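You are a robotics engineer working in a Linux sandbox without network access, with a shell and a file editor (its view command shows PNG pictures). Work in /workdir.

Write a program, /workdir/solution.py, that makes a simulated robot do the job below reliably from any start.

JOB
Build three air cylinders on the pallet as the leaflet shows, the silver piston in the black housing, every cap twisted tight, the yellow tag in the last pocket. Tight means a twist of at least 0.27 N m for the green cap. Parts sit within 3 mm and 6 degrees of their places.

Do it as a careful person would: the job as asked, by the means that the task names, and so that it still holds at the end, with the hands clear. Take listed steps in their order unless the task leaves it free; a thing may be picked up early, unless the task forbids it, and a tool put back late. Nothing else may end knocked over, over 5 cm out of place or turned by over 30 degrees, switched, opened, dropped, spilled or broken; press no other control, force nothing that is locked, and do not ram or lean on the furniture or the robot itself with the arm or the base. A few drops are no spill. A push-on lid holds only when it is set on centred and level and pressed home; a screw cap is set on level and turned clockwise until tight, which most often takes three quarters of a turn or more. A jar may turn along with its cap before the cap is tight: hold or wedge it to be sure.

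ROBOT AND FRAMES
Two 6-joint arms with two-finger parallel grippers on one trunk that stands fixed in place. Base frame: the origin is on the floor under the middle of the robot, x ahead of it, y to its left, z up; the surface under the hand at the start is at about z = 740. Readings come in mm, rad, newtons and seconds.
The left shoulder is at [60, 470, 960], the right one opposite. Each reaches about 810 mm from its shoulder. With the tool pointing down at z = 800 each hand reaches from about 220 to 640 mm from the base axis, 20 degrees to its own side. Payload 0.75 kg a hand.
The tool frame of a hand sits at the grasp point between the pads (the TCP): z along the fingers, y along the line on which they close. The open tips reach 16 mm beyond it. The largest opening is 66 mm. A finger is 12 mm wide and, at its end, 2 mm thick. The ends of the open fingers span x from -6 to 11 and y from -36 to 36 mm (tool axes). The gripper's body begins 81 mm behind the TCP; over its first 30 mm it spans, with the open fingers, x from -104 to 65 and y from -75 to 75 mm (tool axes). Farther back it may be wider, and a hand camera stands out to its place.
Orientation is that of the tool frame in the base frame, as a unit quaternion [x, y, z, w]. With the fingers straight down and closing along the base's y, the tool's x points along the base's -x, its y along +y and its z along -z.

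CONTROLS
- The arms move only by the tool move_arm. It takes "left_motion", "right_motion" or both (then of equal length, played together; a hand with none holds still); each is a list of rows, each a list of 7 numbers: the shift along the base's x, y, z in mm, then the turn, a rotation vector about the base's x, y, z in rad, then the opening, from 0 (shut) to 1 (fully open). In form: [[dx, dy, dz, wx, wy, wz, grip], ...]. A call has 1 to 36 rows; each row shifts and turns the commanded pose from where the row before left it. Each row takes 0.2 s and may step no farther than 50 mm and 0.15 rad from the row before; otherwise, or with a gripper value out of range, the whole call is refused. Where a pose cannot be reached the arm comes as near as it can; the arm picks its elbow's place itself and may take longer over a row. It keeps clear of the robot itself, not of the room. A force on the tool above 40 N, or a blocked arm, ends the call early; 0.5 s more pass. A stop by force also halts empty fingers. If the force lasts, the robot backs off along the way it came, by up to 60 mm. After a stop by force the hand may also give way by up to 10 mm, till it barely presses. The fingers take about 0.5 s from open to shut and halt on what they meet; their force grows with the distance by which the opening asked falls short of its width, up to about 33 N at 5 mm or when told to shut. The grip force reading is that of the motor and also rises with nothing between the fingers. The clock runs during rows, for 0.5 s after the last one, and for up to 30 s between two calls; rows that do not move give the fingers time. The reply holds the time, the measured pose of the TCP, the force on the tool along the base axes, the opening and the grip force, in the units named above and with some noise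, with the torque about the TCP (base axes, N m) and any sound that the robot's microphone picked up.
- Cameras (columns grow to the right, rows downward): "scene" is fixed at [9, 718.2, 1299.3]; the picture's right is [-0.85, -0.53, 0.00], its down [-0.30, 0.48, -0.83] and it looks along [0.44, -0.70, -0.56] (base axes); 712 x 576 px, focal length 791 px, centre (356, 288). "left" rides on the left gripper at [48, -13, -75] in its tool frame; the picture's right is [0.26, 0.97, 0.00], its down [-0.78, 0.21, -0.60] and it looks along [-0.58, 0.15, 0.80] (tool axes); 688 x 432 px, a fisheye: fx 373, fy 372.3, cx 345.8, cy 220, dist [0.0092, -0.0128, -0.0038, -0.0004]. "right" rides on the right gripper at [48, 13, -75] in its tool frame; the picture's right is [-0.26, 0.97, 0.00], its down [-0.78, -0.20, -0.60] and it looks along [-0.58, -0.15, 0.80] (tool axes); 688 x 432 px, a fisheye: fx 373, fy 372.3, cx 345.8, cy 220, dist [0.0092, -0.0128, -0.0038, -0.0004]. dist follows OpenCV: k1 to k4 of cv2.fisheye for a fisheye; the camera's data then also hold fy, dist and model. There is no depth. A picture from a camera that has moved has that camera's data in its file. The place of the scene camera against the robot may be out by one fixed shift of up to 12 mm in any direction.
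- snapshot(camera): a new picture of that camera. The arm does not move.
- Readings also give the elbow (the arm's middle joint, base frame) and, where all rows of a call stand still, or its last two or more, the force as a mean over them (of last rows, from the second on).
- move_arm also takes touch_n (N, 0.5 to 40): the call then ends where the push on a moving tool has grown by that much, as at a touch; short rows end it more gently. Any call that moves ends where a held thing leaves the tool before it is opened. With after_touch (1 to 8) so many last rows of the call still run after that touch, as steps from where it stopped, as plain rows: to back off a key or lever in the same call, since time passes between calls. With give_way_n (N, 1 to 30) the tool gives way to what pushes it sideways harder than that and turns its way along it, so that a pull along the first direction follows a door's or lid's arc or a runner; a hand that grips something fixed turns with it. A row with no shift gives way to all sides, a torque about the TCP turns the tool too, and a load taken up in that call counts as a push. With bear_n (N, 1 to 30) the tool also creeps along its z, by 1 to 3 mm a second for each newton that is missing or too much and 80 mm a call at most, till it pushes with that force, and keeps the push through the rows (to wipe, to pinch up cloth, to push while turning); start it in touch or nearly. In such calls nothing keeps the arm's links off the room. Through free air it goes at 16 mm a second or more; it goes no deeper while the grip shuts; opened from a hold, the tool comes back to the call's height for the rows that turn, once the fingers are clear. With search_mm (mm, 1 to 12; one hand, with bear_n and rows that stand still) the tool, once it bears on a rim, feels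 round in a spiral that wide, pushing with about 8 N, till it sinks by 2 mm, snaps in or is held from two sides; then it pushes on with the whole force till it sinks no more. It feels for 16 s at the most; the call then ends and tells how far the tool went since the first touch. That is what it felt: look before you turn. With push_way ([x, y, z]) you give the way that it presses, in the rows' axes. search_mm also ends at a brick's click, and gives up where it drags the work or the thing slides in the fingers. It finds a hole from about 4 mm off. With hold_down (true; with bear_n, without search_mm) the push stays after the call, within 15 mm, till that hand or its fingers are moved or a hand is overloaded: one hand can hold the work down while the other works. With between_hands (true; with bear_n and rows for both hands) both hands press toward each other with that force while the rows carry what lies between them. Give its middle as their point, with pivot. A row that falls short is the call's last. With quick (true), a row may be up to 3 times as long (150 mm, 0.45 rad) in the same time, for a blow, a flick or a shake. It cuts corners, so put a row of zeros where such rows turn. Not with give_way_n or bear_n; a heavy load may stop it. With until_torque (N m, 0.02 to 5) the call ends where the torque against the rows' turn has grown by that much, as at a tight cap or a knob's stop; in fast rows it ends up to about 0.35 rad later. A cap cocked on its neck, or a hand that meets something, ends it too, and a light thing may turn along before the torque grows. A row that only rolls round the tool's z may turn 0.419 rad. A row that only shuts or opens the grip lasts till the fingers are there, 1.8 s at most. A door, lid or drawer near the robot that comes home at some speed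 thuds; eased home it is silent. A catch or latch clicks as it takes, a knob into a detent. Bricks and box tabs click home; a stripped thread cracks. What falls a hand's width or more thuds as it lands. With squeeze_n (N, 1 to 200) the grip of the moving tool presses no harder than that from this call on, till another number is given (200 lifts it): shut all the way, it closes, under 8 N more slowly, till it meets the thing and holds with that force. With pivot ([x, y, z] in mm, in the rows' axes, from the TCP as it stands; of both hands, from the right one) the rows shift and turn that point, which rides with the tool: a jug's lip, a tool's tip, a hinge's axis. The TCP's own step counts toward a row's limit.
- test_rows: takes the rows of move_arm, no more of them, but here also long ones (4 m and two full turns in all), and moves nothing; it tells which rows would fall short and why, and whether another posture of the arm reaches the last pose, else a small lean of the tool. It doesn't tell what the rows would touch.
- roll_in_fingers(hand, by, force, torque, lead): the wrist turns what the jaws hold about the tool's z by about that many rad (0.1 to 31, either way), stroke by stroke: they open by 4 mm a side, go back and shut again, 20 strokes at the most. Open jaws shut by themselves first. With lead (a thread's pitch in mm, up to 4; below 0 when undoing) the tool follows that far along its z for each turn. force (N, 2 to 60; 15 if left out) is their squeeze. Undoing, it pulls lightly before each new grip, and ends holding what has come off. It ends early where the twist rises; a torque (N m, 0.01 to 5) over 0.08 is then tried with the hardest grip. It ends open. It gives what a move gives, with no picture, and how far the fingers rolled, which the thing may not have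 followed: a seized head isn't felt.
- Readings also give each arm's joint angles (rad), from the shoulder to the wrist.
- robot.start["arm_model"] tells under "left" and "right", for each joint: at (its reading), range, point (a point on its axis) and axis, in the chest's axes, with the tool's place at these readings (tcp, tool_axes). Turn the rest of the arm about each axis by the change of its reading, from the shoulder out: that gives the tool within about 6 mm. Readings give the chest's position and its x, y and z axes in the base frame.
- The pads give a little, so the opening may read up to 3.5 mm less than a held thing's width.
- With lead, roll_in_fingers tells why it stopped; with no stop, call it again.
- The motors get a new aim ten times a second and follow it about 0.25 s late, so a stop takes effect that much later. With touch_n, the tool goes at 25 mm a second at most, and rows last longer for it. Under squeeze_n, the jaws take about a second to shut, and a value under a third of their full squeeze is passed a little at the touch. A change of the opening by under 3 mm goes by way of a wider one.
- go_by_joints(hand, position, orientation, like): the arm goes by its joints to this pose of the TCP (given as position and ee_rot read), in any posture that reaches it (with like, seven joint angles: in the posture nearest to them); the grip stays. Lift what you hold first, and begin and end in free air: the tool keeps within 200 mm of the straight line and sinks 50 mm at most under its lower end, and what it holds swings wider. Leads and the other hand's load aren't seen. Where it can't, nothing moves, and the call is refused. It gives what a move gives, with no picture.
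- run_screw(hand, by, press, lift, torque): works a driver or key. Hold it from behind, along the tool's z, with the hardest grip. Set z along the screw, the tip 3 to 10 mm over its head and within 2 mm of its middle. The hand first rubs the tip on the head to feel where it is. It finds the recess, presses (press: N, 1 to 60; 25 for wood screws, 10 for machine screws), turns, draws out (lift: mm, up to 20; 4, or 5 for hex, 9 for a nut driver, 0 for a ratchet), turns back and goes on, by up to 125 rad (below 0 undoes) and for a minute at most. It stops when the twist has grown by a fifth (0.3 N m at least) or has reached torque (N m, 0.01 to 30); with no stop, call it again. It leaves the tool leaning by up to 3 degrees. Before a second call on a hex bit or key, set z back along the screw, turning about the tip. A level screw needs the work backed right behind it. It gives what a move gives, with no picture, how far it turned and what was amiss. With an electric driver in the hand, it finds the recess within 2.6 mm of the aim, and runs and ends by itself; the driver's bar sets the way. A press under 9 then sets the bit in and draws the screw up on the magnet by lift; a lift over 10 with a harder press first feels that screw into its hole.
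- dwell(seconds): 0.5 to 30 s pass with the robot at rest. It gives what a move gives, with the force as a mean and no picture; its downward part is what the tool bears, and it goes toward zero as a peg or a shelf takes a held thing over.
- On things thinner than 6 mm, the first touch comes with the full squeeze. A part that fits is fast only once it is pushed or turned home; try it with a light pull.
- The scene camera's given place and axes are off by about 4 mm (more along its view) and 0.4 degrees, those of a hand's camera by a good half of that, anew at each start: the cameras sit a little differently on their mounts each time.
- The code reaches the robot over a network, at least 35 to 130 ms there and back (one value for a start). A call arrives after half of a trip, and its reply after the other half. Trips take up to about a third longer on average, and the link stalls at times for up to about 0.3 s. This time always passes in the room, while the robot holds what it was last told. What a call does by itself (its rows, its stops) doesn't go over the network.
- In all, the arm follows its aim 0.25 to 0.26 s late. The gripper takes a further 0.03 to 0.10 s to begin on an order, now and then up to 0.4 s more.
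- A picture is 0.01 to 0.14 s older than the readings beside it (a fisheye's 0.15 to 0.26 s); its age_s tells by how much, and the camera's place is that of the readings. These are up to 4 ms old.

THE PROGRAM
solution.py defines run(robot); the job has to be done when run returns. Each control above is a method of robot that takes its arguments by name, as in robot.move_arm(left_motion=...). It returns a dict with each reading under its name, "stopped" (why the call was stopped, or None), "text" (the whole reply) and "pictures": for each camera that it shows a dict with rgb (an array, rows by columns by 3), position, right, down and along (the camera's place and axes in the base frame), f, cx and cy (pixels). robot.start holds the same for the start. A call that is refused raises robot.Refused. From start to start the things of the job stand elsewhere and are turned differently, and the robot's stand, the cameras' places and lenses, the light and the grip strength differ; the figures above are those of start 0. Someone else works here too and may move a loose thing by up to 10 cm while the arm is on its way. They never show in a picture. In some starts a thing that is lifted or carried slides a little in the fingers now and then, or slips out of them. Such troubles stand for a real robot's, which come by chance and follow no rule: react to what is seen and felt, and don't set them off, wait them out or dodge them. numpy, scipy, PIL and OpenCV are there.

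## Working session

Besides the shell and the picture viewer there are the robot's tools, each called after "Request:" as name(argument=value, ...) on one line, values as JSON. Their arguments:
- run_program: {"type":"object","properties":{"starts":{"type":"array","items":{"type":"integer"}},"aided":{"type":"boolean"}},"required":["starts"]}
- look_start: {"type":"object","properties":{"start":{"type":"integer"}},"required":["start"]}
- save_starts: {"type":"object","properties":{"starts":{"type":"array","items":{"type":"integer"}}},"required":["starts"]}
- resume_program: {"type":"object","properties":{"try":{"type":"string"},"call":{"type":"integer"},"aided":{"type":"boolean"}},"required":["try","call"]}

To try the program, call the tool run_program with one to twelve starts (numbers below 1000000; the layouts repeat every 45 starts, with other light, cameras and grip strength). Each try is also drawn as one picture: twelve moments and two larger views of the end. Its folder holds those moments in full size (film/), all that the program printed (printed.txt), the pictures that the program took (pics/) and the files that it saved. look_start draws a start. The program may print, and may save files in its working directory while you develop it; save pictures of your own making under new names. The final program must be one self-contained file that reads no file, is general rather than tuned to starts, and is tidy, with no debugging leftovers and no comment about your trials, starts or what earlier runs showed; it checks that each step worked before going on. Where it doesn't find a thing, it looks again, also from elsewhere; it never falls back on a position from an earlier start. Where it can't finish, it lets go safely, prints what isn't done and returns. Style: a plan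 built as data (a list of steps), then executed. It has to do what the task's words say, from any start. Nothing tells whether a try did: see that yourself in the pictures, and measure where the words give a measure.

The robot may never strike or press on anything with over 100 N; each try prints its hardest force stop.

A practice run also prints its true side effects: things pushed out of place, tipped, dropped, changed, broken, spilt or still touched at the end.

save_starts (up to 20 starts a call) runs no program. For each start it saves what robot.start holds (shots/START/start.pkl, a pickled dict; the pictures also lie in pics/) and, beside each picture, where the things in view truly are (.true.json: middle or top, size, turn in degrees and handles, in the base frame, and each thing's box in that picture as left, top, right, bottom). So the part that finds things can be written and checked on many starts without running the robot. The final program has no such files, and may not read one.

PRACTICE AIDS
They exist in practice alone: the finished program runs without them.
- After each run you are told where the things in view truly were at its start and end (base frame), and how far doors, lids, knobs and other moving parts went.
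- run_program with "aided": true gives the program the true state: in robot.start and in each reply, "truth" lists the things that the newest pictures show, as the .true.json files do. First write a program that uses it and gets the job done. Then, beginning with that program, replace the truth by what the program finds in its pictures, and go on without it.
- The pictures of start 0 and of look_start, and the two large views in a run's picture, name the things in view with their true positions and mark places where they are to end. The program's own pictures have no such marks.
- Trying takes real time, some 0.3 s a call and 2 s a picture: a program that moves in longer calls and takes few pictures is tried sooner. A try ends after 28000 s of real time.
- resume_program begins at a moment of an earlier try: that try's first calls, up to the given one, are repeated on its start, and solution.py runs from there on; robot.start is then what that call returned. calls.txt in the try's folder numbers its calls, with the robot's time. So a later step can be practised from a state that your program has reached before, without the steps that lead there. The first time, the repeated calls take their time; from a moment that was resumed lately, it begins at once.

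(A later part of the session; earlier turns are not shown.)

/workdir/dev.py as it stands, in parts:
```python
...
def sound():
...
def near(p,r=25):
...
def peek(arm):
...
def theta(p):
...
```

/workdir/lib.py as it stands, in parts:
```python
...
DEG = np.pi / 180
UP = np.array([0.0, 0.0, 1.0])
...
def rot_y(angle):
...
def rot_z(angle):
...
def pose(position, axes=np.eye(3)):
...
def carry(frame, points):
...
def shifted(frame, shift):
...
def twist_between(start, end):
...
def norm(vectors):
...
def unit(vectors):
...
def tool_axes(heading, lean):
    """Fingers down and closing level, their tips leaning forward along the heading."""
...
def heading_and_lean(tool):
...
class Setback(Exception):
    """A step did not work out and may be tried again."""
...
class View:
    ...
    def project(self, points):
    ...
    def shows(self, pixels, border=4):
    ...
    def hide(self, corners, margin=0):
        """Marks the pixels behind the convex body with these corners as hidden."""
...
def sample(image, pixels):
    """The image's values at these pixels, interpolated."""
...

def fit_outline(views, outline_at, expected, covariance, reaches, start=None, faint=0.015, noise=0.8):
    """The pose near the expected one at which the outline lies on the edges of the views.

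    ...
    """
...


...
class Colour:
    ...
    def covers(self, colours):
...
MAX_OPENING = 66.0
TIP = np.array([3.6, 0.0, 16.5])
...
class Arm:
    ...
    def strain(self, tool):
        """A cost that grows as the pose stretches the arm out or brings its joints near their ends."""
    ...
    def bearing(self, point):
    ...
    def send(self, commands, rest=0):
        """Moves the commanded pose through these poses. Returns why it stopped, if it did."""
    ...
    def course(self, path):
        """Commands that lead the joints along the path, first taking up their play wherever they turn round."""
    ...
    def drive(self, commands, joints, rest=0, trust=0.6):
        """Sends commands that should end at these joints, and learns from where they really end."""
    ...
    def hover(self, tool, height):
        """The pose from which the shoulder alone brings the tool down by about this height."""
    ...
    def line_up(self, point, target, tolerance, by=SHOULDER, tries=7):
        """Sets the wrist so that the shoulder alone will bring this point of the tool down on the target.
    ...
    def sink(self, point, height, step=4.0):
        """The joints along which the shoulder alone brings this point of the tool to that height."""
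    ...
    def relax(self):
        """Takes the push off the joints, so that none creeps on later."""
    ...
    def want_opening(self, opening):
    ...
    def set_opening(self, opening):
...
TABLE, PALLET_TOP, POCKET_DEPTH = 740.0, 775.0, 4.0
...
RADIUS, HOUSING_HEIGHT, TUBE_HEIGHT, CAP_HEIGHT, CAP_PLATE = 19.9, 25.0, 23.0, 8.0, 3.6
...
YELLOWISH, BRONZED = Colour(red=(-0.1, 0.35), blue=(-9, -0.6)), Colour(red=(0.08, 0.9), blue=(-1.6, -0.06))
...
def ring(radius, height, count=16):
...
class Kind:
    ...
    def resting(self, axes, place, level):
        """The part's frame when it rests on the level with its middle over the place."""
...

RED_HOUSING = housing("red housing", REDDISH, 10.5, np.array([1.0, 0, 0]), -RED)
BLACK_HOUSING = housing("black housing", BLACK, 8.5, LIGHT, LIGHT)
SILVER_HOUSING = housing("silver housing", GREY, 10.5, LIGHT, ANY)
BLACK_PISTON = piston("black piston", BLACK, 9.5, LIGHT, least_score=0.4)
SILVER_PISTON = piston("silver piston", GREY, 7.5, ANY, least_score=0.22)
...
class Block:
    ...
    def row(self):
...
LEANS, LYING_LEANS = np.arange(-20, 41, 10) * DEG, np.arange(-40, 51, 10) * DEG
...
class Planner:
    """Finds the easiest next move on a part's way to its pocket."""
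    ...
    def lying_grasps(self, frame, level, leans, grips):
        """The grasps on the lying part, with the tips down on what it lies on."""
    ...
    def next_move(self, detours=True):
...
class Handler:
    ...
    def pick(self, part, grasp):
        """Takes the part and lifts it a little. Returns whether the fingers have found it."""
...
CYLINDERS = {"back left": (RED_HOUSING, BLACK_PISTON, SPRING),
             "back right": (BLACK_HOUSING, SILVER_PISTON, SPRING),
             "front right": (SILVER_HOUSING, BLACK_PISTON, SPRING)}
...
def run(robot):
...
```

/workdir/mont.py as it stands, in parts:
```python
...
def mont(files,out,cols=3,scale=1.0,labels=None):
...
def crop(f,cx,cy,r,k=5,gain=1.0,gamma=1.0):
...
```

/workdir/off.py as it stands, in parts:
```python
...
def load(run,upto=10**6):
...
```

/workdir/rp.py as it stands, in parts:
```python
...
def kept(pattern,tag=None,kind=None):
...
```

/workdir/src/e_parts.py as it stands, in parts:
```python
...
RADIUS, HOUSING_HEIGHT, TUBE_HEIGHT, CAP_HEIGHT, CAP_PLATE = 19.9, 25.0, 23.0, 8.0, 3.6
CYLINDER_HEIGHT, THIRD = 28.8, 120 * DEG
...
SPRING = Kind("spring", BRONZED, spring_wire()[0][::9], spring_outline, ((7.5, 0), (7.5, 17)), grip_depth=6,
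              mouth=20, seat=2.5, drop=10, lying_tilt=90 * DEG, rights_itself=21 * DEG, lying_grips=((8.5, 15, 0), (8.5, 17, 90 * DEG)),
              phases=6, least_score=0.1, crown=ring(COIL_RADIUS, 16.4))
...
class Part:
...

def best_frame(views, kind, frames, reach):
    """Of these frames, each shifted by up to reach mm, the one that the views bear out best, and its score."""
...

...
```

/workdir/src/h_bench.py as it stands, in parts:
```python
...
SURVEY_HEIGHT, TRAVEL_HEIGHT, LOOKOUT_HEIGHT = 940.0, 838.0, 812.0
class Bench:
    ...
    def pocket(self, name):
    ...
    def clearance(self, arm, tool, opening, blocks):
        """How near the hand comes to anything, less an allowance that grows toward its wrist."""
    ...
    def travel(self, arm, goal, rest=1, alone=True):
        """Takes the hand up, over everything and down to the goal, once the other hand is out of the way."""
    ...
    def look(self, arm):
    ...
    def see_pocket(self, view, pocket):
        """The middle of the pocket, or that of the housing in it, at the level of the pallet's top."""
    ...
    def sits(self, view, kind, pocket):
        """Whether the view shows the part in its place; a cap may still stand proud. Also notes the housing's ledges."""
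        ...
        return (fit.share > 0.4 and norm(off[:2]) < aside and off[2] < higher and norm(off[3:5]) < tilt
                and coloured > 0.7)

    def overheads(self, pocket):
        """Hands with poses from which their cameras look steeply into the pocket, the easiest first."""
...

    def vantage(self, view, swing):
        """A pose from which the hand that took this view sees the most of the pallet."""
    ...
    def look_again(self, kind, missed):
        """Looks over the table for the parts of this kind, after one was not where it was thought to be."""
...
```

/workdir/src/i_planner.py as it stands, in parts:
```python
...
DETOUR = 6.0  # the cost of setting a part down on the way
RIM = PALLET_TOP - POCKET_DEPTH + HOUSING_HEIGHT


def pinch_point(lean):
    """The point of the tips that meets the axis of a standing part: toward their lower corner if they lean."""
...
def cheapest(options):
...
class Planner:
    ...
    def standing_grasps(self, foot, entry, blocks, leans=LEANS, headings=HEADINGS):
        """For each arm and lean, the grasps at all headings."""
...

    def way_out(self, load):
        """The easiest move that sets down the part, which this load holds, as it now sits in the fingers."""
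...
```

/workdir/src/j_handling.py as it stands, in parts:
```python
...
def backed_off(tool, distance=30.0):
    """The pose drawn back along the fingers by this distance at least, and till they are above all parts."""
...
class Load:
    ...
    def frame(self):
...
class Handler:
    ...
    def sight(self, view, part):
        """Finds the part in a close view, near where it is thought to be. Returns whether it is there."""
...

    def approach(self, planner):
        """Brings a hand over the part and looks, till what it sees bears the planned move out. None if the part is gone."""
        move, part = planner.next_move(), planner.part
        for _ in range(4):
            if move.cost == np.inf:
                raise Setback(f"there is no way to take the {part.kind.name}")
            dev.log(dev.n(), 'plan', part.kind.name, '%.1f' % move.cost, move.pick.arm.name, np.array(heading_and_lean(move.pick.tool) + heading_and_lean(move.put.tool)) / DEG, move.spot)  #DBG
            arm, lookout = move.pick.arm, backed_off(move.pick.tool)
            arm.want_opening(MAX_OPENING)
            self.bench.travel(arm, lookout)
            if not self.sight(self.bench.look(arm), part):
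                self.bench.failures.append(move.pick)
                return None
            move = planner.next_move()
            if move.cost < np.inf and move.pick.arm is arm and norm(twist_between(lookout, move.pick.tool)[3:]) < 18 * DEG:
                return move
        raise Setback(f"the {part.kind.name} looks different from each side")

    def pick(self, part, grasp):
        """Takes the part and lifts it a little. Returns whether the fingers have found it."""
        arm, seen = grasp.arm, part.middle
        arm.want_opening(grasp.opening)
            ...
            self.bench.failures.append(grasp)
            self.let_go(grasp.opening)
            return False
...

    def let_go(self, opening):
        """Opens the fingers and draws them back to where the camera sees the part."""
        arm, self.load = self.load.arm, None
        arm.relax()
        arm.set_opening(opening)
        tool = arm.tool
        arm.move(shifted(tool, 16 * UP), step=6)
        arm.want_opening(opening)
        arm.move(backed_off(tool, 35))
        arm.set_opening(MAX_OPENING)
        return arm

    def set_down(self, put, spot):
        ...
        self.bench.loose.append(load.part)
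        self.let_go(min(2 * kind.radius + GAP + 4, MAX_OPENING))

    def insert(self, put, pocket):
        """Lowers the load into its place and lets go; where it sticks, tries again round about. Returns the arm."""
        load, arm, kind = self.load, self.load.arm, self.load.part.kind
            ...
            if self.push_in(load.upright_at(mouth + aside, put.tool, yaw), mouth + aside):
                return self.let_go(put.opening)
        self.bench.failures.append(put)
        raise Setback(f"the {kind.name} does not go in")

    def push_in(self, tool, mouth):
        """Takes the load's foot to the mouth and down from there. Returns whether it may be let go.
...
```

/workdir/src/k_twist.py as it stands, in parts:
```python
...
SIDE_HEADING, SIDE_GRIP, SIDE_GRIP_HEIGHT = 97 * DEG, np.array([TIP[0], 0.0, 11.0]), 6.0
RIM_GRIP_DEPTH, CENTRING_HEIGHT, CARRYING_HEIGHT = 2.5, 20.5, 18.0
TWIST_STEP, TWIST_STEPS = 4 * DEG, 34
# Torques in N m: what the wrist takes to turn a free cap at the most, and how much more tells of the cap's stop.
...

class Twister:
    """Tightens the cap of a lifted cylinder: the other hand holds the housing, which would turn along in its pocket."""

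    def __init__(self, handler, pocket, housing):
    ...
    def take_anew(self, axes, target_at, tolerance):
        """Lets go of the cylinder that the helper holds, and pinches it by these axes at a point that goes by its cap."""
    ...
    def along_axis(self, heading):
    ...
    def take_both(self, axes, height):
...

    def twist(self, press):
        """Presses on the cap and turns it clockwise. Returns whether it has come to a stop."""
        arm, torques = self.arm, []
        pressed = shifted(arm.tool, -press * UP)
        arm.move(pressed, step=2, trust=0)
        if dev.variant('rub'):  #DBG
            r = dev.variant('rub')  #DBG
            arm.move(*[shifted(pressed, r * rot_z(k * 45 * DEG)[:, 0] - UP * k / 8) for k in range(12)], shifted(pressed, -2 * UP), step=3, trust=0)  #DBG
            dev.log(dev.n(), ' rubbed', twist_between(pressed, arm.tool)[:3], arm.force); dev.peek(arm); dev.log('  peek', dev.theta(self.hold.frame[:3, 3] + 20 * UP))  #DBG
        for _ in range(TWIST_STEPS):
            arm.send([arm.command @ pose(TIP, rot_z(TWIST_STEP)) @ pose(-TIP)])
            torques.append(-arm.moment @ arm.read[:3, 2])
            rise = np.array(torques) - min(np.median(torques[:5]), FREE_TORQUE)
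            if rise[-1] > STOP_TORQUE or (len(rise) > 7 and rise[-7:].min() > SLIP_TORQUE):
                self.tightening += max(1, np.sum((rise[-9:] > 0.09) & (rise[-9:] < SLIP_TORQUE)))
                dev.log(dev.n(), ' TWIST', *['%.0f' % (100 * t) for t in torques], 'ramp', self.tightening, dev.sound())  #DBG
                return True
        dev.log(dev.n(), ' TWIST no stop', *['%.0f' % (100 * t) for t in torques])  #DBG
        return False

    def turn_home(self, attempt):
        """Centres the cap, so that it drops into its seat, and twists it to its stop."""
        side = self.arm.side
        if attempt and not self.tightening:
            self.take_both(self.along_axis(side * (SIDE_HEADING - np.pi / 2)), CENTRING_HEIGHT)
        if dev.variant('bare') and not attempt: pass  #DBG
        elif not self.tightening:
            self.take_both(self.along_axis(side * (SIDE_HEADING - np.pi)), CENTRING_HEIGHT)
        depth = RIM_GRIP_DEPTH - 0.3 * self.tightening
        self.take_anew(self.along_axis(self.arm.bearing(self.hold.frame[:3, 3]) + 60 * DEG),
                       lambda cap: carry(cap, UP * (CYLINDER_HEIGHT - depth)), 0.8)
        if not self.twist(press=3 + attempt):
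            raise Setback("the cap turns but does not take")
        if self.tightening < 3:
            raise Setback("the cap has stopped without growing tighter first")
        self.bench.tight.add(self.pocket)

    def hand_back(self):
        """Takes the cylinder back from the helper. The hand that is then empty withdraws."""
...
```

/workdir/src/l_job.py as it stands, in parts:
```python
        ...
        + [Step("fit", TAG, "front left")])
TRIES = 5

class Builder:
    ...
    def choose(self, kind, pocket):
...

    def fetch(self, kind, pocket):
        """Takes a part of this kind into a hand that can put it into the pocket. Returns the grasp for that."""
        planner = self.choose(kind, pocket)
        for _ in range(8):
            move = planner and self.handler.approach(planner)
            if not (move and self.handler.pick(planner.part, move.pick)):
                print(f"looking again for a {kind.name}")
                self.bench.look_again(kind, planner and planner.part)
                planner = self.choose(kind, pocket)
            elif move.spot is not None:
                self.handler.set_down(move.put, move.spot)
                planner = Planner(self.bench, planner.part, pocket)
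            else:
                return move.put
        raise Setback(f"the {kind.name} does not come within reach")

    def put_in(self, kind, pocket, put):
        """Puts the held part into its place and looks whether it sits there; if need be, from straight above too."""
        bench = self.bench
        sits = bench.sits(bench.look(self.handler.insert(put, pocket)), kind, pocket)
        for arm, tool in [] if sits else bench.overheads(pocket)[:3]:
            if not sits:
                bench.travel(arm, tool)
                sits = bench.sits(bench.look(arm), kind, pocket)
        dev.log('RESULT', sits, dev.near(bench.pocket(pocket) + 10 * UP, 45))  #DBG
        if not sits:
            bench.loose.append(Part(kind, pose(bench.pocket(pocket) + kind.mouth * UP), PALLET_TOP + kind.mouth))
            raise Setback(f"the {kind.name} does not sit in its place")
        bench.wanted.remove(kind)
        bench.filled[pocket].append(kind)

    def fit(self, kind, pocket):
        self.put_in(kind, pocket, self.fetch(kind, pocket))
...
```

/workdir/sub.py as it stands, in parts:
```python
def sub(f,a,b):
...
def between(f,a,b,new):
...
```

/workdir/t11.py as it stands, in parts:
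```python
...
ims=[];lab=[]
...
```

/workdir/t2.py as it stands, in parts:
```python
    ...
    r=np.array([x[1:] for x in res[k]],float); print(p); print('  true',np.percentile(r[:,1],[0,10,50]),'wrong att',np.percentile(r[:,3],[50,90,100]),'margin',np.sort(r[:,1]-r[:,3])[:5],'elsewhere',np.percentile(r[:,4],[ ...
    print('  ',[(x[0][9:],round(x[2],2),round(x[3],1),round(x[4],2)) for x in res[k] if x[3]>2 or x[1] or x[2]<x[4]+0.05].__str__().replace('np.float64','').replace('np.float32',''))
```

View /workdir/v/a.png

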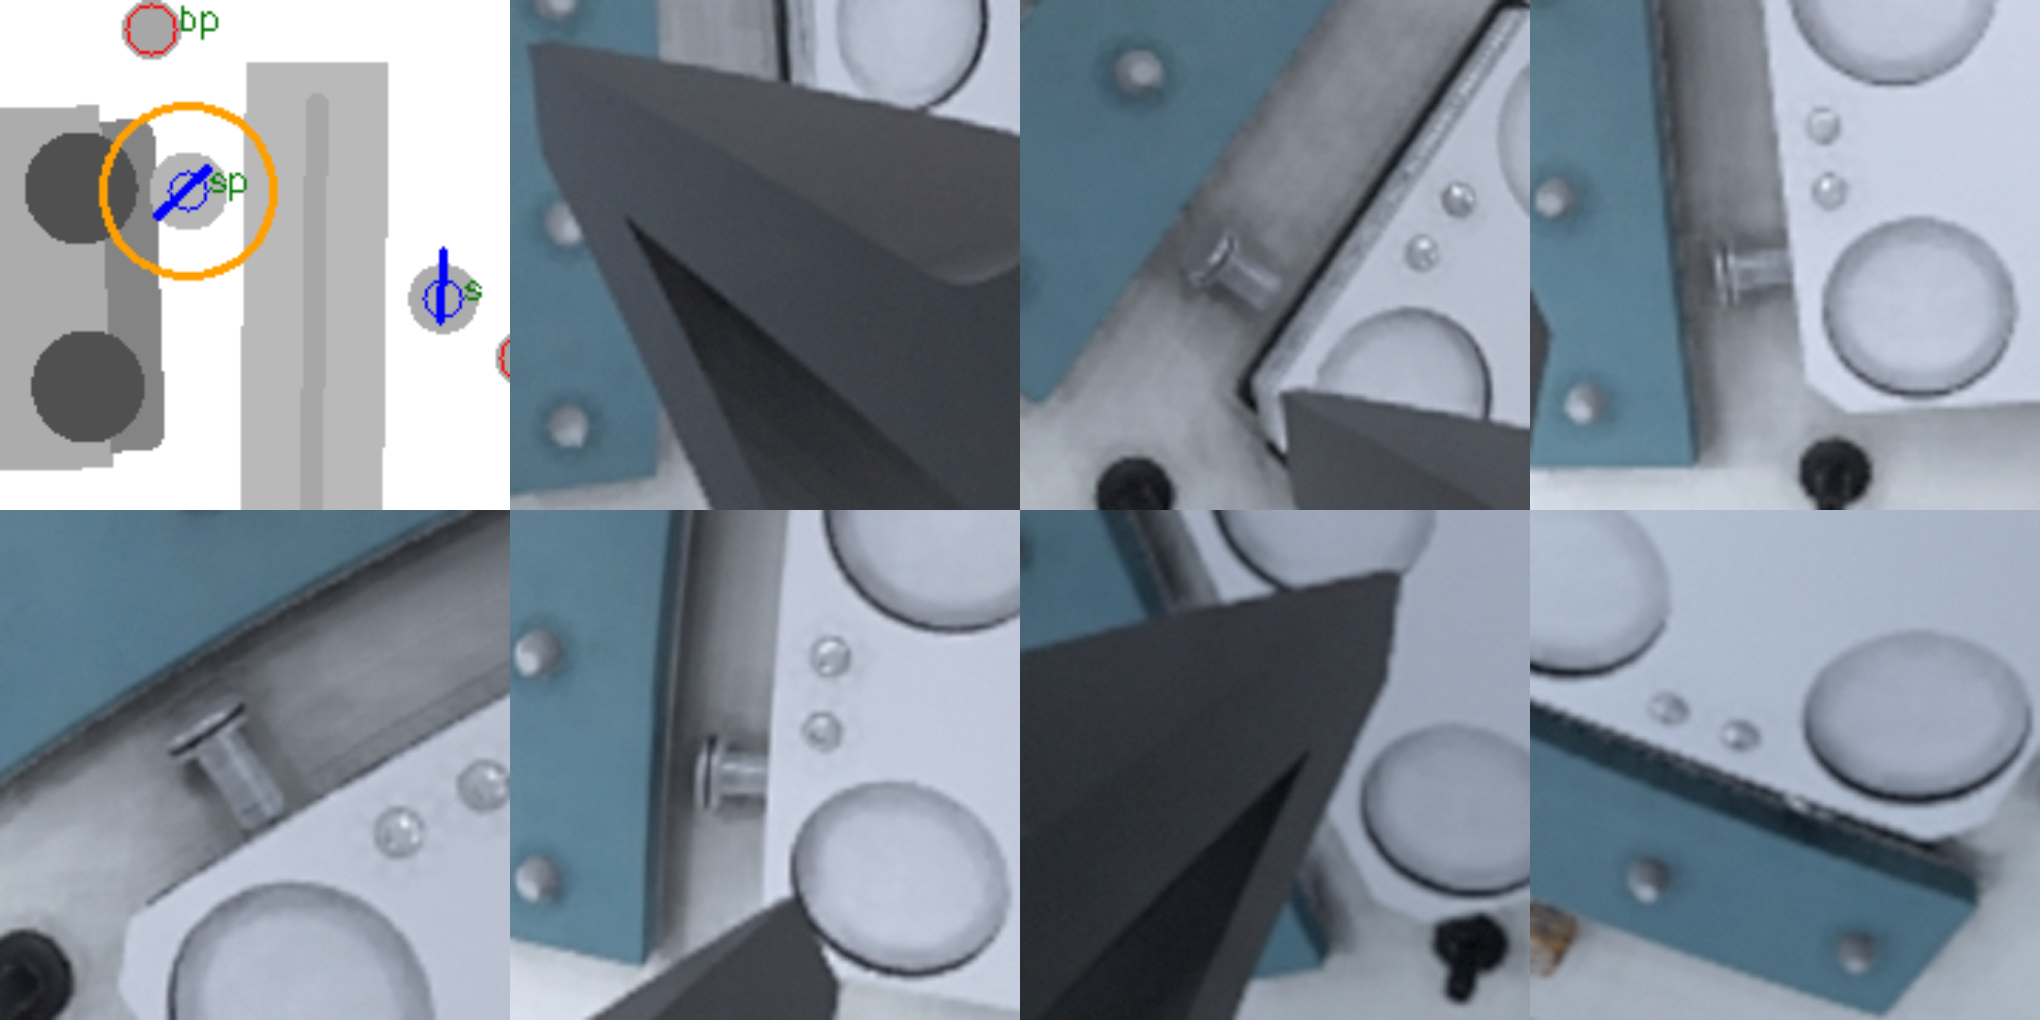

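```bash
cd /workdir; cat > t15.py <<'E'
from t12 import *
from t7 import why,hl,true_bench
b=true_bench(43)
b.loose=[q for q in b.loose if 'housing' not in q.kind.name]
for k,ks in CYLINDERS.items(): b.filled[k]=list(ks[:1])
p=[p for p in b.loose if p.kind is SILVER_PISTON][0]; kind=p.kind
for h,dy in ((90,0),(90,2),(90,-2),(75,0),(105,0)):
    p.frame=kind.resting(rot_z(h*DEG)@rot_y(kind.lying_tilt),np.array([463,-86+dy,0]),TABLE)
    pl=Planner(b,p,'back right')
    L=[]
    for g in pl.lying_grasps(p.frame,p.level,LYING_LEANS,p.kind.lying_grips):
        if g.least<np.inf: L.append((why(b,g),g.arm.name[0],g.width,hl(g.tool),'%.1f %.1f'%(g.least,g.cost)))
    for l in sorted(L,key=lambda l:-l[0][0])[:3]: print(l)
    m=pl.next_move(); print(h,dy,m.cost,m.pick and (hl(m.pick.tool),m.pick.width,hl(m.put.tool),m.spot))
E
python3 t15.py | sed 's/np.float64//g' | head -70
```

```text
(((0.7), [12.0, 16.0, 2.0], [361.0, -130.0, 754.0]), 'r', 15.0, '90/10', '0.1 10.2')
(((0.1), [-1.0, 15.0, 17.0], [427.0, 10.0, 775.0]), 'r', 7.2, '90/40', '2.1 24.8')
(((-0.4), [-7.0, -24.0, 3.0], [361.0, -130.0, 754.0]), 'r', 15.0, '-90/0', '0.1 42.2')
90 0 30.615195174211998 ('90/10', 15.0, '-60/10', array([ 474., -195.,  740.]))
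(((2.5), [12.0, 16.0, 2.0], [361.0, -130.0, 754.0]), 'r', 15.0, '90/10', '0.1 5.2')
(((1.6), [-7.0, -24.0, 3.0], [361.0, -130.0, 754.0]), 'r', 15.0, '-90/0', '0.1 7.5')
(((0.5), [12.0, 25.0, -0.0], [361.0, -130.0, 754.0]), 'r', 15.0, '90/20', '0.5 11.8')
90 2 25.634460025206508 ('90/10', 15.0, '-60/10', array([ 474., -195.,  740.]))
(((1.4), [-1.0, 15.0, 17.0], [427.0, 10.0, 775.0]), 'r', 7.2, '90/30', '1.2 9.1')
(((0.9), [9.0, -15.0, 17.0], [427.0, 10.0, 775.0]), 'r', 7.2, '-90/-20', '0.5 9.8')
(((0.2), [11.0, 24.0, 3.0], [361.0, -130.0, 754.0]), 'r', 15.0, '90/0', '0.0 22.0')
90 -2 30.516597552793293 ('90/30', 7.2, '-60/30', array([ 474., -195.,  740.]))
(((-2.6), [11.0, -23.0, 3.0], [361.0, -130.0, 754.0]), 'r', 15.0, '75/20', '0.6 116.1')
(((-2.7), [-13.0, 30.0, -13.0], [427.0, 10.0, 775.0]), 'r', 15.0, '75/10', '0.1 119.3')
(((-3.3), [-1.0, 14.0, 17.0], [427.0, 10.0, 775.0]), 'r', 7.2, '75/40', '4.7 143.9')
75 0 137.12880829287852 ('75/20', 15.0, '-90/20', array([ 474., -195.,  740.]))
(((-2.3), [11.0, 23.0, 7.0], [361.0, -130.0, 754.0]), 'r', 15.0, '105/0', '0.0 107.0')
(((-2.3), [-4.0, -22.0, 10.0], [361.0, -130.0, 754.0]), 'r', 15.0, '-75/10', '0.6 106.3')
(((-2.5), [-1.0, -15.0, 17.0], [427.0, 10.0, 775.0]), 'r', 7.2, '105/40', '2.0 113.1')
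105 0 126.71543175558031 ('-75/10', 15.0, '150/10', array([249.,  21., 740.]))
```

```bash
cd /workdir; cat > t16.py <<'E'
from rp import *
rows=[];ims=[];lab=[]
g=np.moveaxis(np.mgrid[-20:20.1:0.5,-20:20.1:0.5,0:1][...,0],0,-1)
for v in kept('03*',['check'],['spring']):
    e=v.k['expected']; F=v.k['frame']
    T=[t for t in v.truth if 'spring' in t['name'] and np.linalg.norm(np.subtract(t['centre'][:2],e[:2,3]))<25]
    z=max([t['centre'][2] for t in T],default=0)
    pts=F[:3,3]+g+[0,0,23]
    m=BRONZED.covers(sample(v.colour,v.project(pts)))&(norm(g)<19)
    m=cv2.morphologyEx(np.uint8(m),cv2.MORPH_OPEN,np.ones((2,2)))>0
    P=g[m][:,:2]
    if len(P)<10: rows.append((z,v.run,v.n,v.k['outer'],0,0,0,0)); continue
    r=cv2.minEnclosingCircle(np.float32(P))[1]
    ev=np.sqrt(np.linalg.eigvalsh(np.cov(P.T)))
    ang=np.degrees(np.arccos(unit(v.eye-pts[40,40])[2]))
    rows.append((z,v.run,v.n,v.k['outer'],m.sum()/4,r,ev[1],ang))
for o in('red housing','black housing','silver housing'):
  for stuck in (0,1):
    R=[r for r in rows if r[3]==o and (r[0]>790)==stuck]
    print(o,'stuck' if stuck else 'seated',len(R))
    for k,nm in((4,'area'),(5,'radius'),(6,'ev'),(7,'angle')): print('   ',nm,np.sort([r[k] for r in R]).round(1))
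E
python3 t16.py
```

```text
red housing seated 27
    area [128.5 129.2 132.8 134.5 137.2 139.  139.5 139.8 143.5 147.2 150.5 154.2 156.5 157.2 159.5 164.  172.2 174.5 176.8 178.5 182.8 188.5 190.8 194.2 206.2 218.5 320. ]
    radius [ 8.2  8.3  8.4  8.4  8.4  8.5  8.5  8.5  8.6  8.7  8.8  8.8  8.9  8.9  9.1  9.2  9.2  9.2  9.5  9.5  9.6  9.7  9.7 10.  10.  10.1 14.3]
    ev [4.8 4.8 4.8 4.8 4.8 4.8 4.9 4.9 4.9 4.9 4.9 5.  5.  5.  5.  5.1 5.1 5.2 5.3 5.3 5.5 5.5 5.5 5.5 5.5 5.6 8. ]
    angle [ 4.1  4.9  5.1  6.9  7.9  8.4 10.8 16.9 17.1 17.2 17.6 17.9 17.9 18.9 19.8 25.1 27.2 28.1 28.2 29.7 34.5 36.1 36.5 36.9 37.  38.4 55. ]
red housing stuck 0
    area []
    radius []
    ev []
    angle []
black housing seated 29
    area [109.  120.  123.  124.  125.2 125.2 126.2 127.8 128.  128.2 128.5 128.5 130.  132.5 132.5 134.2 135.8 136.  137.8 137.8 141.8 145.2 145.8 147.8 148.2 149.  149.2 163.2 194. ]
    radius [ 8.2  8.4  8.4  8.4  8.4  8.5  8.5  8.5  8.6  8.6  8.6  8.6  8.7  8.7  8.8  8.8  8.8  8.8  8.8  8.8  8.8  8.8  8.8  8.9  8.9  8.9  9.   9.1 14.7]
    ev [4.8 4.8 4.8 4.9 4.9 4.9 4.9 4.9 4.9 4.9 4.9 4.9 4.9 4.9 4.9 4.9 5.  5.  5.  5.  5.  5.  5.  5.  5.  5.1 5.2 5.3 8.4]
    angle [ 6.8  8.5 15.  19.  19.2 26.9 27.  27.4 27.4 27.5 28.9 29.5 32.8 33.1 34.1 34.4 35.  35.6 35.8 36.9 37.7 43.3 44.2 45.  45.6 45.7 46.6 48.3 48.4]
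black housing stuck 28
    area [223.5 272.  276.  285.5 290.5 292.2 297.2 298.5 300.8 303.  306.2 308.2 312.  313.2 316.  316.2 318.  321.  321.2 323.2 325.  328.  332.5 351.2 374.5 379.2 387.  418.8]
    radius [10.9 11.2 11.2 11.3 11.4 11.4 11.4 11.5 11.6 11.6 11.6 11.8 11.8 12.  12.  12.  12.1 12.2 12.2 12.2 12.2 12.3 12.3 12.3 13.1 13.1 13.6 13.9]
    ev [5.4 5.5 5.7 5.8 5.9 5.9 6.  6.1 6.1 6.1 6.1 6.1 6.2 6.2 6.2 6.3 6.3 6.3 6.3 6.4 6.4 6.5 6.5 6.5 6.7 6.9 7.1 7.3]
    angle [16.2 16.6 17.7 18.1 18.8 20.2 20.4 20.4 20.5 20.7 20.8 20.9 20.9 20.9 21.  21.2 21.5 21.5 21.5 21.9 30.6 34.3 34.3 34.7 38.4 39.6 39.9 42.2]
silver housing seated 21
    area [104.2 104.5 112.8 123.5 128.  129.2 130.2 130.2 135.  138.8 139.  139.8 148.5 156.8 161.2 161.5 162.8 167.2 178.2 183.  211.8]
    radius [ 8.1  8.1  8.1  8.1  8.4  8.4  8.4  8.6  8.8  8.9  8.9  9.1  9.2  9.3  9.3  9.4  9.5  9.5  9.5  9.7 10.1]
    ev [4.7 4.7 4.8 4.8 4.8 4.9 5.  5.  5.  5.1 5.1 5.1 5.2 5.2 5.3 5.3 5.3 5.4 5.6 5.6 5.7]
    angle [ 3.2  3.9  4.6  5.   9.  15.2 16.7 17.9 18.9 28.7 29.7 34.5 36.  36.  37.1 43.2 45.2 45.3 45.5 45.7 46.7]
silver housing stuck 1
    area [351.]
    radius [15.]
    ev [7.7]
    angle [46.1]
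```

```bash
cd /workdir; cat > t16.py <<'E'
from rp import *
rows=[];ims=[];lab=[]
g=np.mgrid[-18:18.1:0.5,-18:18.1:0.5,0:1].reshape(3,-1).T; g=g[norm(g)<18]
for v in kept('03*',['check'],['spring']):
    e=v.k['expected']; F=v.k['frame']
    T=[t for t in v.truth if 'spring' in t['name'] and np.linalg.norm(np.subtract(t['centre'][:2],e[:2,3]))<25]
    z=max([t['centre'][2] for t in T],default=0)
    pts=F[:3,3]+g+[0,0,23]
    P=g[BRONZED.covers(sample(v.colour,v.project(pts)))]
    out=(norm(P-P.mean(0))>9).sum()/4
    rows.append((z>790,out,len(P)/4))
    if (z<790 and out>6) or (z>790 and out<25):
        ims.append(crop(v.rgb[...,::-1].copy(),*v.project(e[:3,3]+[0,0,28]).astype(int),90,1.6,1.15,0.75)); lab.append('%s %d z%d %d'%(v.run[9:],v.n,z,out))
for s in(0,1): print(np.sort([r[1] for r in rows if r[0]==s]).round())
mont(ims,'v/a.png',6,1,lab)
E
python3 t16.py
```

```text
[  0.   0.   0.   0.   0.   0.   0.   0.   0.   0.   0.   0.   0.   0.   0.   0.   0.   0.   0.   0.   0.   0.   0.   0.   0.   0.   0.   0.   0.   0.   0.   1.   1.   1.   1.   1.   2.   2.   2.
   2.   2.   2.   2.   2.   3.   4.   4.   4.   4.   4.   4.   4.   4.   5.   5.   5.   6.   6.   6.   6.   6.   7.   7.   8.   9.  10.  10.  13.  14.  16.  16.  18.  20.  24.  28.  92. 136.]
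[ 34.  42.  47.  54.  62.  64.  66.  66.  69.  72.  73.  79.  80.  82.  84.  88.  90.  94.  94.  97.  99. 104. 116. 117. 120. 129. 129. 152. 162.]
```

View /workdir/v/a.png

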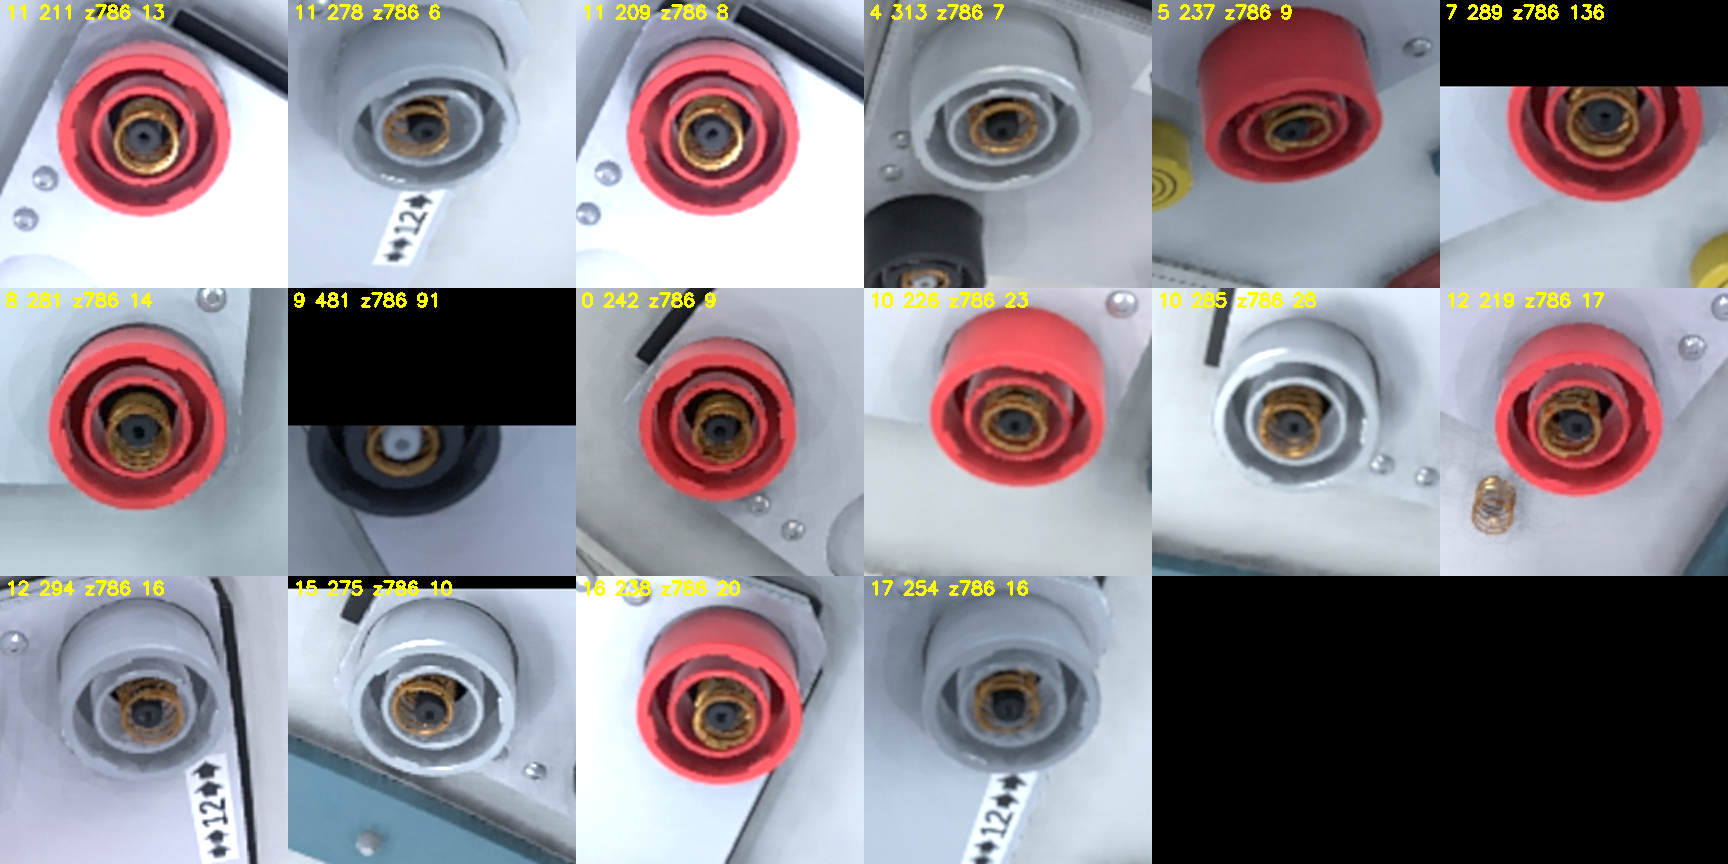

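```bash
cd /workdir; cat > t16.py <<'E'
from rp import *
rows=[]
for v in kept('03*',['check'],['spring']):
    e=v.k['expected']; F=v.k['frame']
    T=[t for t in v.truth if 'spring' in t['name'] and np.linalg.norm(np.subtract(t['centre'][:2],e[:2,3]))<25]
    z=max([t['centre'][2] for t in T],default=0)
    px=v.project(carry(F,np.concatenate([ring(r,TUBE_HEIGHT,60) for r in(11.5,12.5,13.5)])))
    off=twist_between(e,F)
    rows.append((z>790,(BRONZED.covers(sample(v.colour,px))&v.shows(px)).sum(),off[2]<2.2 and norm(off[3:5])<3.5*DEG,v.k['outer']))
for s in(0,1):
  for ok in(1,0): print(s,ok,np.sort([r[1] for r in rows if r[0]==s and r[2]==ok]).round())
E
python3 t16.py
```

```text
0 1 [0 0 0 0 0 0 0 0 0 0 0 0 0 0 0 0 0 0 0 0 0 0 0 0 0 0 0 0 0 0 0 0 0 0 0 0 0 0 0 0 0 0 0 0 0 0 0 0 0 0 0 0 0 0 0 0 0 0 0 0 0 0 0 0 0 0 0 0 0 0 0 0 0 0]
0 0 [0 0 0]
1 1 [20 42 44 45 45 46 47 47 48 48 48]
1 0 [23 39 42 42 42 42 42 42 43 43 43 44 44 44 45 45 45 45]
```

```bash
cd /workdir; cat > e.py <<'E'
from sub import *
# the check
sub('e_parts.py','''def best_frame(views''','''def bronze_outside_bore(view, frame):
    """Whether a spring shows over the tube of the housing in this frame, as one that is not down does."""
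    pixels = view.project(carry(frame, np.concatenate([ring(radius, TUBE_HEIGHT, 60) for radius in (11.5, 12.5, 13.5)])))
    return np.sum(BRONZED.covers(sample(view.colour, pixels)) & view.shows(pixels)) > 8


def best_frame(views''')
sub('h_bench.py','''                and coloured > 0.7)
''','''                and coloured > 0.7 and not (kind is SPRING and bronze_outside_bore(view, fit.frame)))

    def inspect(self, arm, kind, pocket):
        """Whether the part sits in its place, as the hand sees it from where it is and then from above.

        A spring that leans toward the camera looks seated, so it takes two views to be sure of one.
        """
        needed = 1 + (kind is SPRING) - self.sits(self.look(arm), kind, pocket)
        eye = (arm.tool @ arm.mount)[:3, 3]
        others = [(hand, tool) for hand, tool in self.overheads(self.pocket(pocket) + UP * HOUSING_HEIGHT)
                  if norm((tool @ hand.mount)[:3, 3] - eye) > 35][:3]
        while 0 < needed <= len(others):
            arm, tool = others.pop(0)
            self.travel(arm, tool)
            needed -= self.sits(self.look(arm), kind, pocket)
        return needed == 0
''')
between('h_bench.py','    def overheads(self, pocket):','    def vantage','''    def overheads(self, target):
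        """Hands with poses from which their cameras look steeply down on the target, the easiest first."""
        above, options, blocks = np.r_[target[:2], max(target[2] + 35, LOOKOUT_HEIGHT)], [], self.blocks()
        for arm, swing in itertools.product(self.arms, (0, -40, 40)):
            tools = [pose(above - axes @ (TIP + [-5, 0, 0]), axes)
                     for axes in (tool_axes(arm.bearing(target) + swing * DEG, lean * DEG) for lean in (0, 10, 20))]
            options.append((arm, min(tools, key=arm.strain)))
        return sorted(options, key=lambda row: row[0].strain(row[1]) + 30 * (self.clearance(*row, 66, blocks) < 3))

''')
# the nudge
sub('i_planner.py','''    def way_out(self, load):''','''    def crosswise(self, before):
        """The easiest grasp, low round the part on its housing, that closes across this earlier one."""
        foot = np.r_[self.bench.pocket(self.pocket)[:2], NUDGE_HEIGHT + self.kind.grip_depth - self.kind.height]
        grasps = sum(self.standing_grasps(foot, 0, self.blocks), [])
        return cheapest(replace(grasp, extra=12 * (grasp.tool[:3, 1] @ before.tool[:3, 1]) ** 2) for grasp in grasps)

    def way_out(self, load):''')
sub('i_planner.py','RIM = PALLET_TOP - POCKET_DEPTH + HOUSING_HEIGHT\n','RIM = PALLET_TOP - POCKET_DEPTH + HOUSING_HEIGHT\nNUDGE_HEIGHT = RIM + 3.5\n')
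sub('j_handling.py','''    def let_go(self, opening):
        """Opens the fingers and draws them back to where the camera sees the part."""
        arm, self.load = self.load.arm, None
        arm.relax()
        arm.set_opening(opening)
        tool = arm.tool
        arm.move(shifted(tool, 16 * UP), step=6)
        arm.want_opening(opening)
        arm.move(backed_off(tool, 35))
        arm.set_opening(MAX_OPENING)
        return arm
''','''    def let_go(self, arm, opening):
        """Opens the fingers and draws them back to where the camera sees the part."""
        self.load = None
        arm.relax()
        arm.set_opening(opening)
        tool = arm.tool
        arm.move(shifted(tool, 16 * UP), step=6)
        arm.move(backed_off(tool, 35))
        arm.set_opening(MAX_OPENING)
''')
sub('j_handling.py','self.let_go(grasp.opening)','self.let_go(arm, grasp.opening)')
sub('j_handling.py','self.let_go(min(2','self.let_go(load.arm, min(2')
sub('j_handling.py','''                return self.let_go(put.opening)
''','''                return self.let_go(arm, put.opening)
''')
sub('j_handling.py',' tries again round about. Returns the arm."""',' tries again round about."""')
sub('j_handling.py','''    def push_in(self, tool, mouth):''','''    def nudge(self, grasp, part, pocket):
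        """Shuts the fingers loosely about the housing's axis, so that a part which has stuck there is centred and falls in."""
        arm, point = grasp.arm, pinch_point(grasp.lean)
        self.bench.travel(arm, backed_off(grasp.tool, 40))
        view = self.bench.look(arm)
        view.hide(carry(part.frame, np.r_[ring(10, 0), ring(12, part.kind.height)]))
        target = np.r_[self.bench.see_pocket(view, pocket)[:2], NUDGE_HEIGHT]
        arm.want_opening(2 * RADIUS)
        arm.move(arm.hover(shifted(grasp.tool, target - carry(grasp.tool, point)), part.kind.height + 4), step=15)
        arm.line_up(point, target, 0.5)
        path = arm.sink(point, target[2])
        arm.drive(arm.course(path), path[-1])
        arm.relax()
        arm.set_opening(grasp.width + 0.7)
        dev.log(dev.n(), ' nudged', carry(arm.tool, point) - target, arm.opening, arm.name, np.array(heading_and_lean(grasp.tool)) / DEG)  #DBG
        self.let_go(arm, 2 * RADIUS)

    def push_in(self, tool, mouth):''')
between('j_handling.py','    def approach(self, planner):','    def pick(','''    def approach(self, planner):
        """Brings a hand over the part and looks, till what it sees bears a move out. None if it finds no such move."""
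        move, part = planner.next_move(), planner.part
        for attempt in range(4):
            if move.pick:
                arm, lookout = move.pick.arm, backed_off(move.pick.tool)
                dev.log(dev.n(), 'plan', part.kind.name, '%.1f' % move.cost, move.pick.arm.name, np.array(heading_and_lean(move.pick.tool) + heading_and_lean(move.put.tool)) / DEG, move.spot)  #DBG
            else:
                arm, lookout = self.bench.overheads(part.middle)[attempt]
                dev.log(dev.n(), 'no plan', part.kind.name)  #DBG
            arm.want_opening(MAX_OPENING)
            self.bench.travel(arm, lookout)
            if not self.sight(self.bench.look(arm), part):
                self.bench.failures += [move.pick] if move.pick else []
                return None
            move = planner.next_move()
            if move.pick and move.pick.arm is arm and norm(twist_between(lookout, move.pick.tool)[3:]) < 18 * DEG:
                return move
        return None

''')
between('l_job.py','    def fetch(self, kind, pocket):','    def fit(self','''    def fetch(self, kind, pocket):
        """Takes a part of this kind into a hand that can put it into the pocket. Returns the grasp for that."""
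        planner = self.choose(kind, pocket)
        for _ in range(5):
            move = planner and self.handler.approach(planner)
            if not (move and self.handler.pick(planner.part, move.pick)):
                self.bench.look_again(kind, planner and planner.part)
                raise Setback(f"no {kind.name} could be taken where one had been seen")
            if move.spot is None:
                return move.put
            self.handler.set_down(move.put, move.spot)
            planner = Planner(self.bench, planner.part, pocket)
        raise Setback(f"the {kind.name} does not come within reach")

    def put_in(self, kind, pocket, put):
        """Puts the held part into its place, and looks whether it sits there. One that should fall in is helped along."""
        bench = self.bench
        self.handler.insert(put, pocket)
        part = Part(kind, pose(bench.pocket(pocket) + kind.mouth * UP), PALLET_TOP + kind.mouth)
        nudges = NUDGES if kind.drop else 0
        while not bench.inspect(put.arm, kind, pocket):
            dev.log('RESULT', False, dev.near(bench.pocket(pocket) + 10 * UP, 45))  #DBG
            if not nudges:
                bench.loose.append(part)
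                raise Setback(f"the {kind.name} does not sit in its place")
            put, nudges = Planner(bench, part, pocket).crosswise(put), nudges - 1
            self.handler.nudge(put, part, pocket)
        dev.log('RESULT', True, dev.near(bench.pocket(pocket) + 10 * UP, 45))  #DBG
        bench.wanted.remove(kind)
        bench.filled[pocket].append(kind)

''')
sub('l_job.py','TRIES = 5','TRIES, NUDGES = 8, 4')
# the twist
between('k_twist.py','    def twist(self, press):','    def hand_back','''    def twist(self, press):
        """Presses on the cap, rubs it round into its seat and turns it clockwise. Returns whether it has come to a stop."""
        arm, torques = self.arm, []
        pressed = shifted(arm.tool, -press * UP)
        arm.move(pressed, step=2, trust=0)
        if not self.tightening:
            rub = [shifted(pressed, RUB_RADIUS * rot_z(k * 45 * DEG)[:, 0] - UP * k / 8) for k in range(12)]
            arm.move(*rub, shifted(pressed, -2 * UP), step=3, trust=0)
            dev.log(dev.n(), ' rubbed', twist_between(pressed, arm.tool)[:3], arm.force); dev.peek(arm); dev.log('  peek', dev.theta(self.hold.frame[:3, 3] + 20 * UP))  #DBG
        for step in range(TWIST_STEPS + RAMP_STEPS):
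            arm.send([arm.command @ pose(TIP, rot_z(TWIST_STEP)) @ pose(-TIP)])
            torques.append(-arm.moment @ arm.read[:3, 2])
            rise = np.array(torques) - min(np.median(torques[:6]), FREE_TORQUE)
            if rise[-1] > STOP_TORQUE or np.sum(rise[-7:] > TIGHT_TORQUE) >= 3:
                last = rise[-RAMP_STEPS:]
                self.tightening += max(1, np.sum((last > RAMP_TORQUE) & (last < TIGHT_TORQUE)))
                dev.log(dev.n(), ' TWIST', *['%.0f' % (100 * t) for t in torques], 'ramp', self.tightening, dev.sound())  #DBG
                return True
            if step >= TWIST_STEPS and rise[-3:].mean() < RAMP_TORQUE:
                break
        dev.log(dev.n(), ' TWIST no stop', *['%.0f' % (100 * t) for t in torques])  #DBG
        return False

    def turn_home(self, attempt):
        """Twists the cap to its stop. One that has not taken twice is centred on the housing first."""
        if attempt > 1 and not self.tightening:
            for swing in (np.pi / 2, np.pi):
                self.take_both(self.along_axis(self.arm.side * (SIDE_HEADING - swing)), CENTRING_HEIGHT)
        depth = RIM_GRIP_DEPTH - 0.3 * self.tightening
        self.take_anew(self.along_axis(self.arm.bearing(self.hold.frame[:3, 3]) + 60 * DEG),
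                       lambda cap: carry(cap, UP * (CYLINDER_HEIGHT - depth)), 0.8)
        if not self.twist(press=3 + attempt):
            raise Setback("the cap turns but does not take")
        if self.tightening < 3:
            raise Setback("the cap has stopped without growing tighter first")
        self.bench.tight.add(self.pocket)

''')
between('k_twist.py','TWIST_STEP, TWIST_STEPS =','\n\nclass Twister','''RUB_RADIUS, TWIST_STEP, TWIST_STEPS, RAMP_STEPS = 4.0, 4 * DEG, 33, 11
# Torques in N m: what the wrist takes to turn a free cap at the most, and how much more it takes
# once the cap draws down, once it is tight and at its stop.
FREE_TORQUE, RAMP_TORQUE, TIGHT_TORQUE, STOP_TORQUE = 0.18, 0.09, 0.3, 0.42
''')
E
python3 e.py; ./build.sh; python3 - <<'E'
import glob,re,numpy as np
for f in sorted(glob.glob('/workdir/runs/03[5-7]*/log.txt')):
    for l in open(f):
        if 'TWIST' in l:
            t=np.array([int(x) for x in re.findall(r'-?\d+',l.split('TWIST')[1].split('ramp')[0])])/100
            for n in range(1,len(t)+1):
                rise=t[:n]-min(np.median(t[:min(n,6)]),.18)
                if rise[-1]>.42 or (rise[-7:]>.3).sum()>=3: break
            else: n=None
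            if ('no stop' in l)!=(n is None) or (n and n!=len(t)): print(f.split('/')[-2],n,len(t),(t*100).round().astype(int)[-16:])
E
```

```text
036_start1 29 30 [ 7  9  8  4  9  9 12 13 11 14 20 34 33 29 46 54]
036_start3 18 23 [ 4  7 14 17 21 21 26 31 43 39 41 32 23 33 45 52]
036_start8 18 19 [ 4  5  4  4  2 10 12 17 19 29 26 31 35 36 43 54]
037_start14 21 34 [43 46 49 34 31 26 35 48 49 21 28 36 10 13 22 -4]
037_start16 16 17 [ 4  3  5  8 15 16 22 25 28 30 46 39 33 28 40 58]
037_start17 28 31 [ 8  5  8  9 12 12 18 14 18 31 31 29 31 40 40 64]
037_start7 None 13 [ 6  7  6 12 16 15 20 22 25 27 27 45 50]
```

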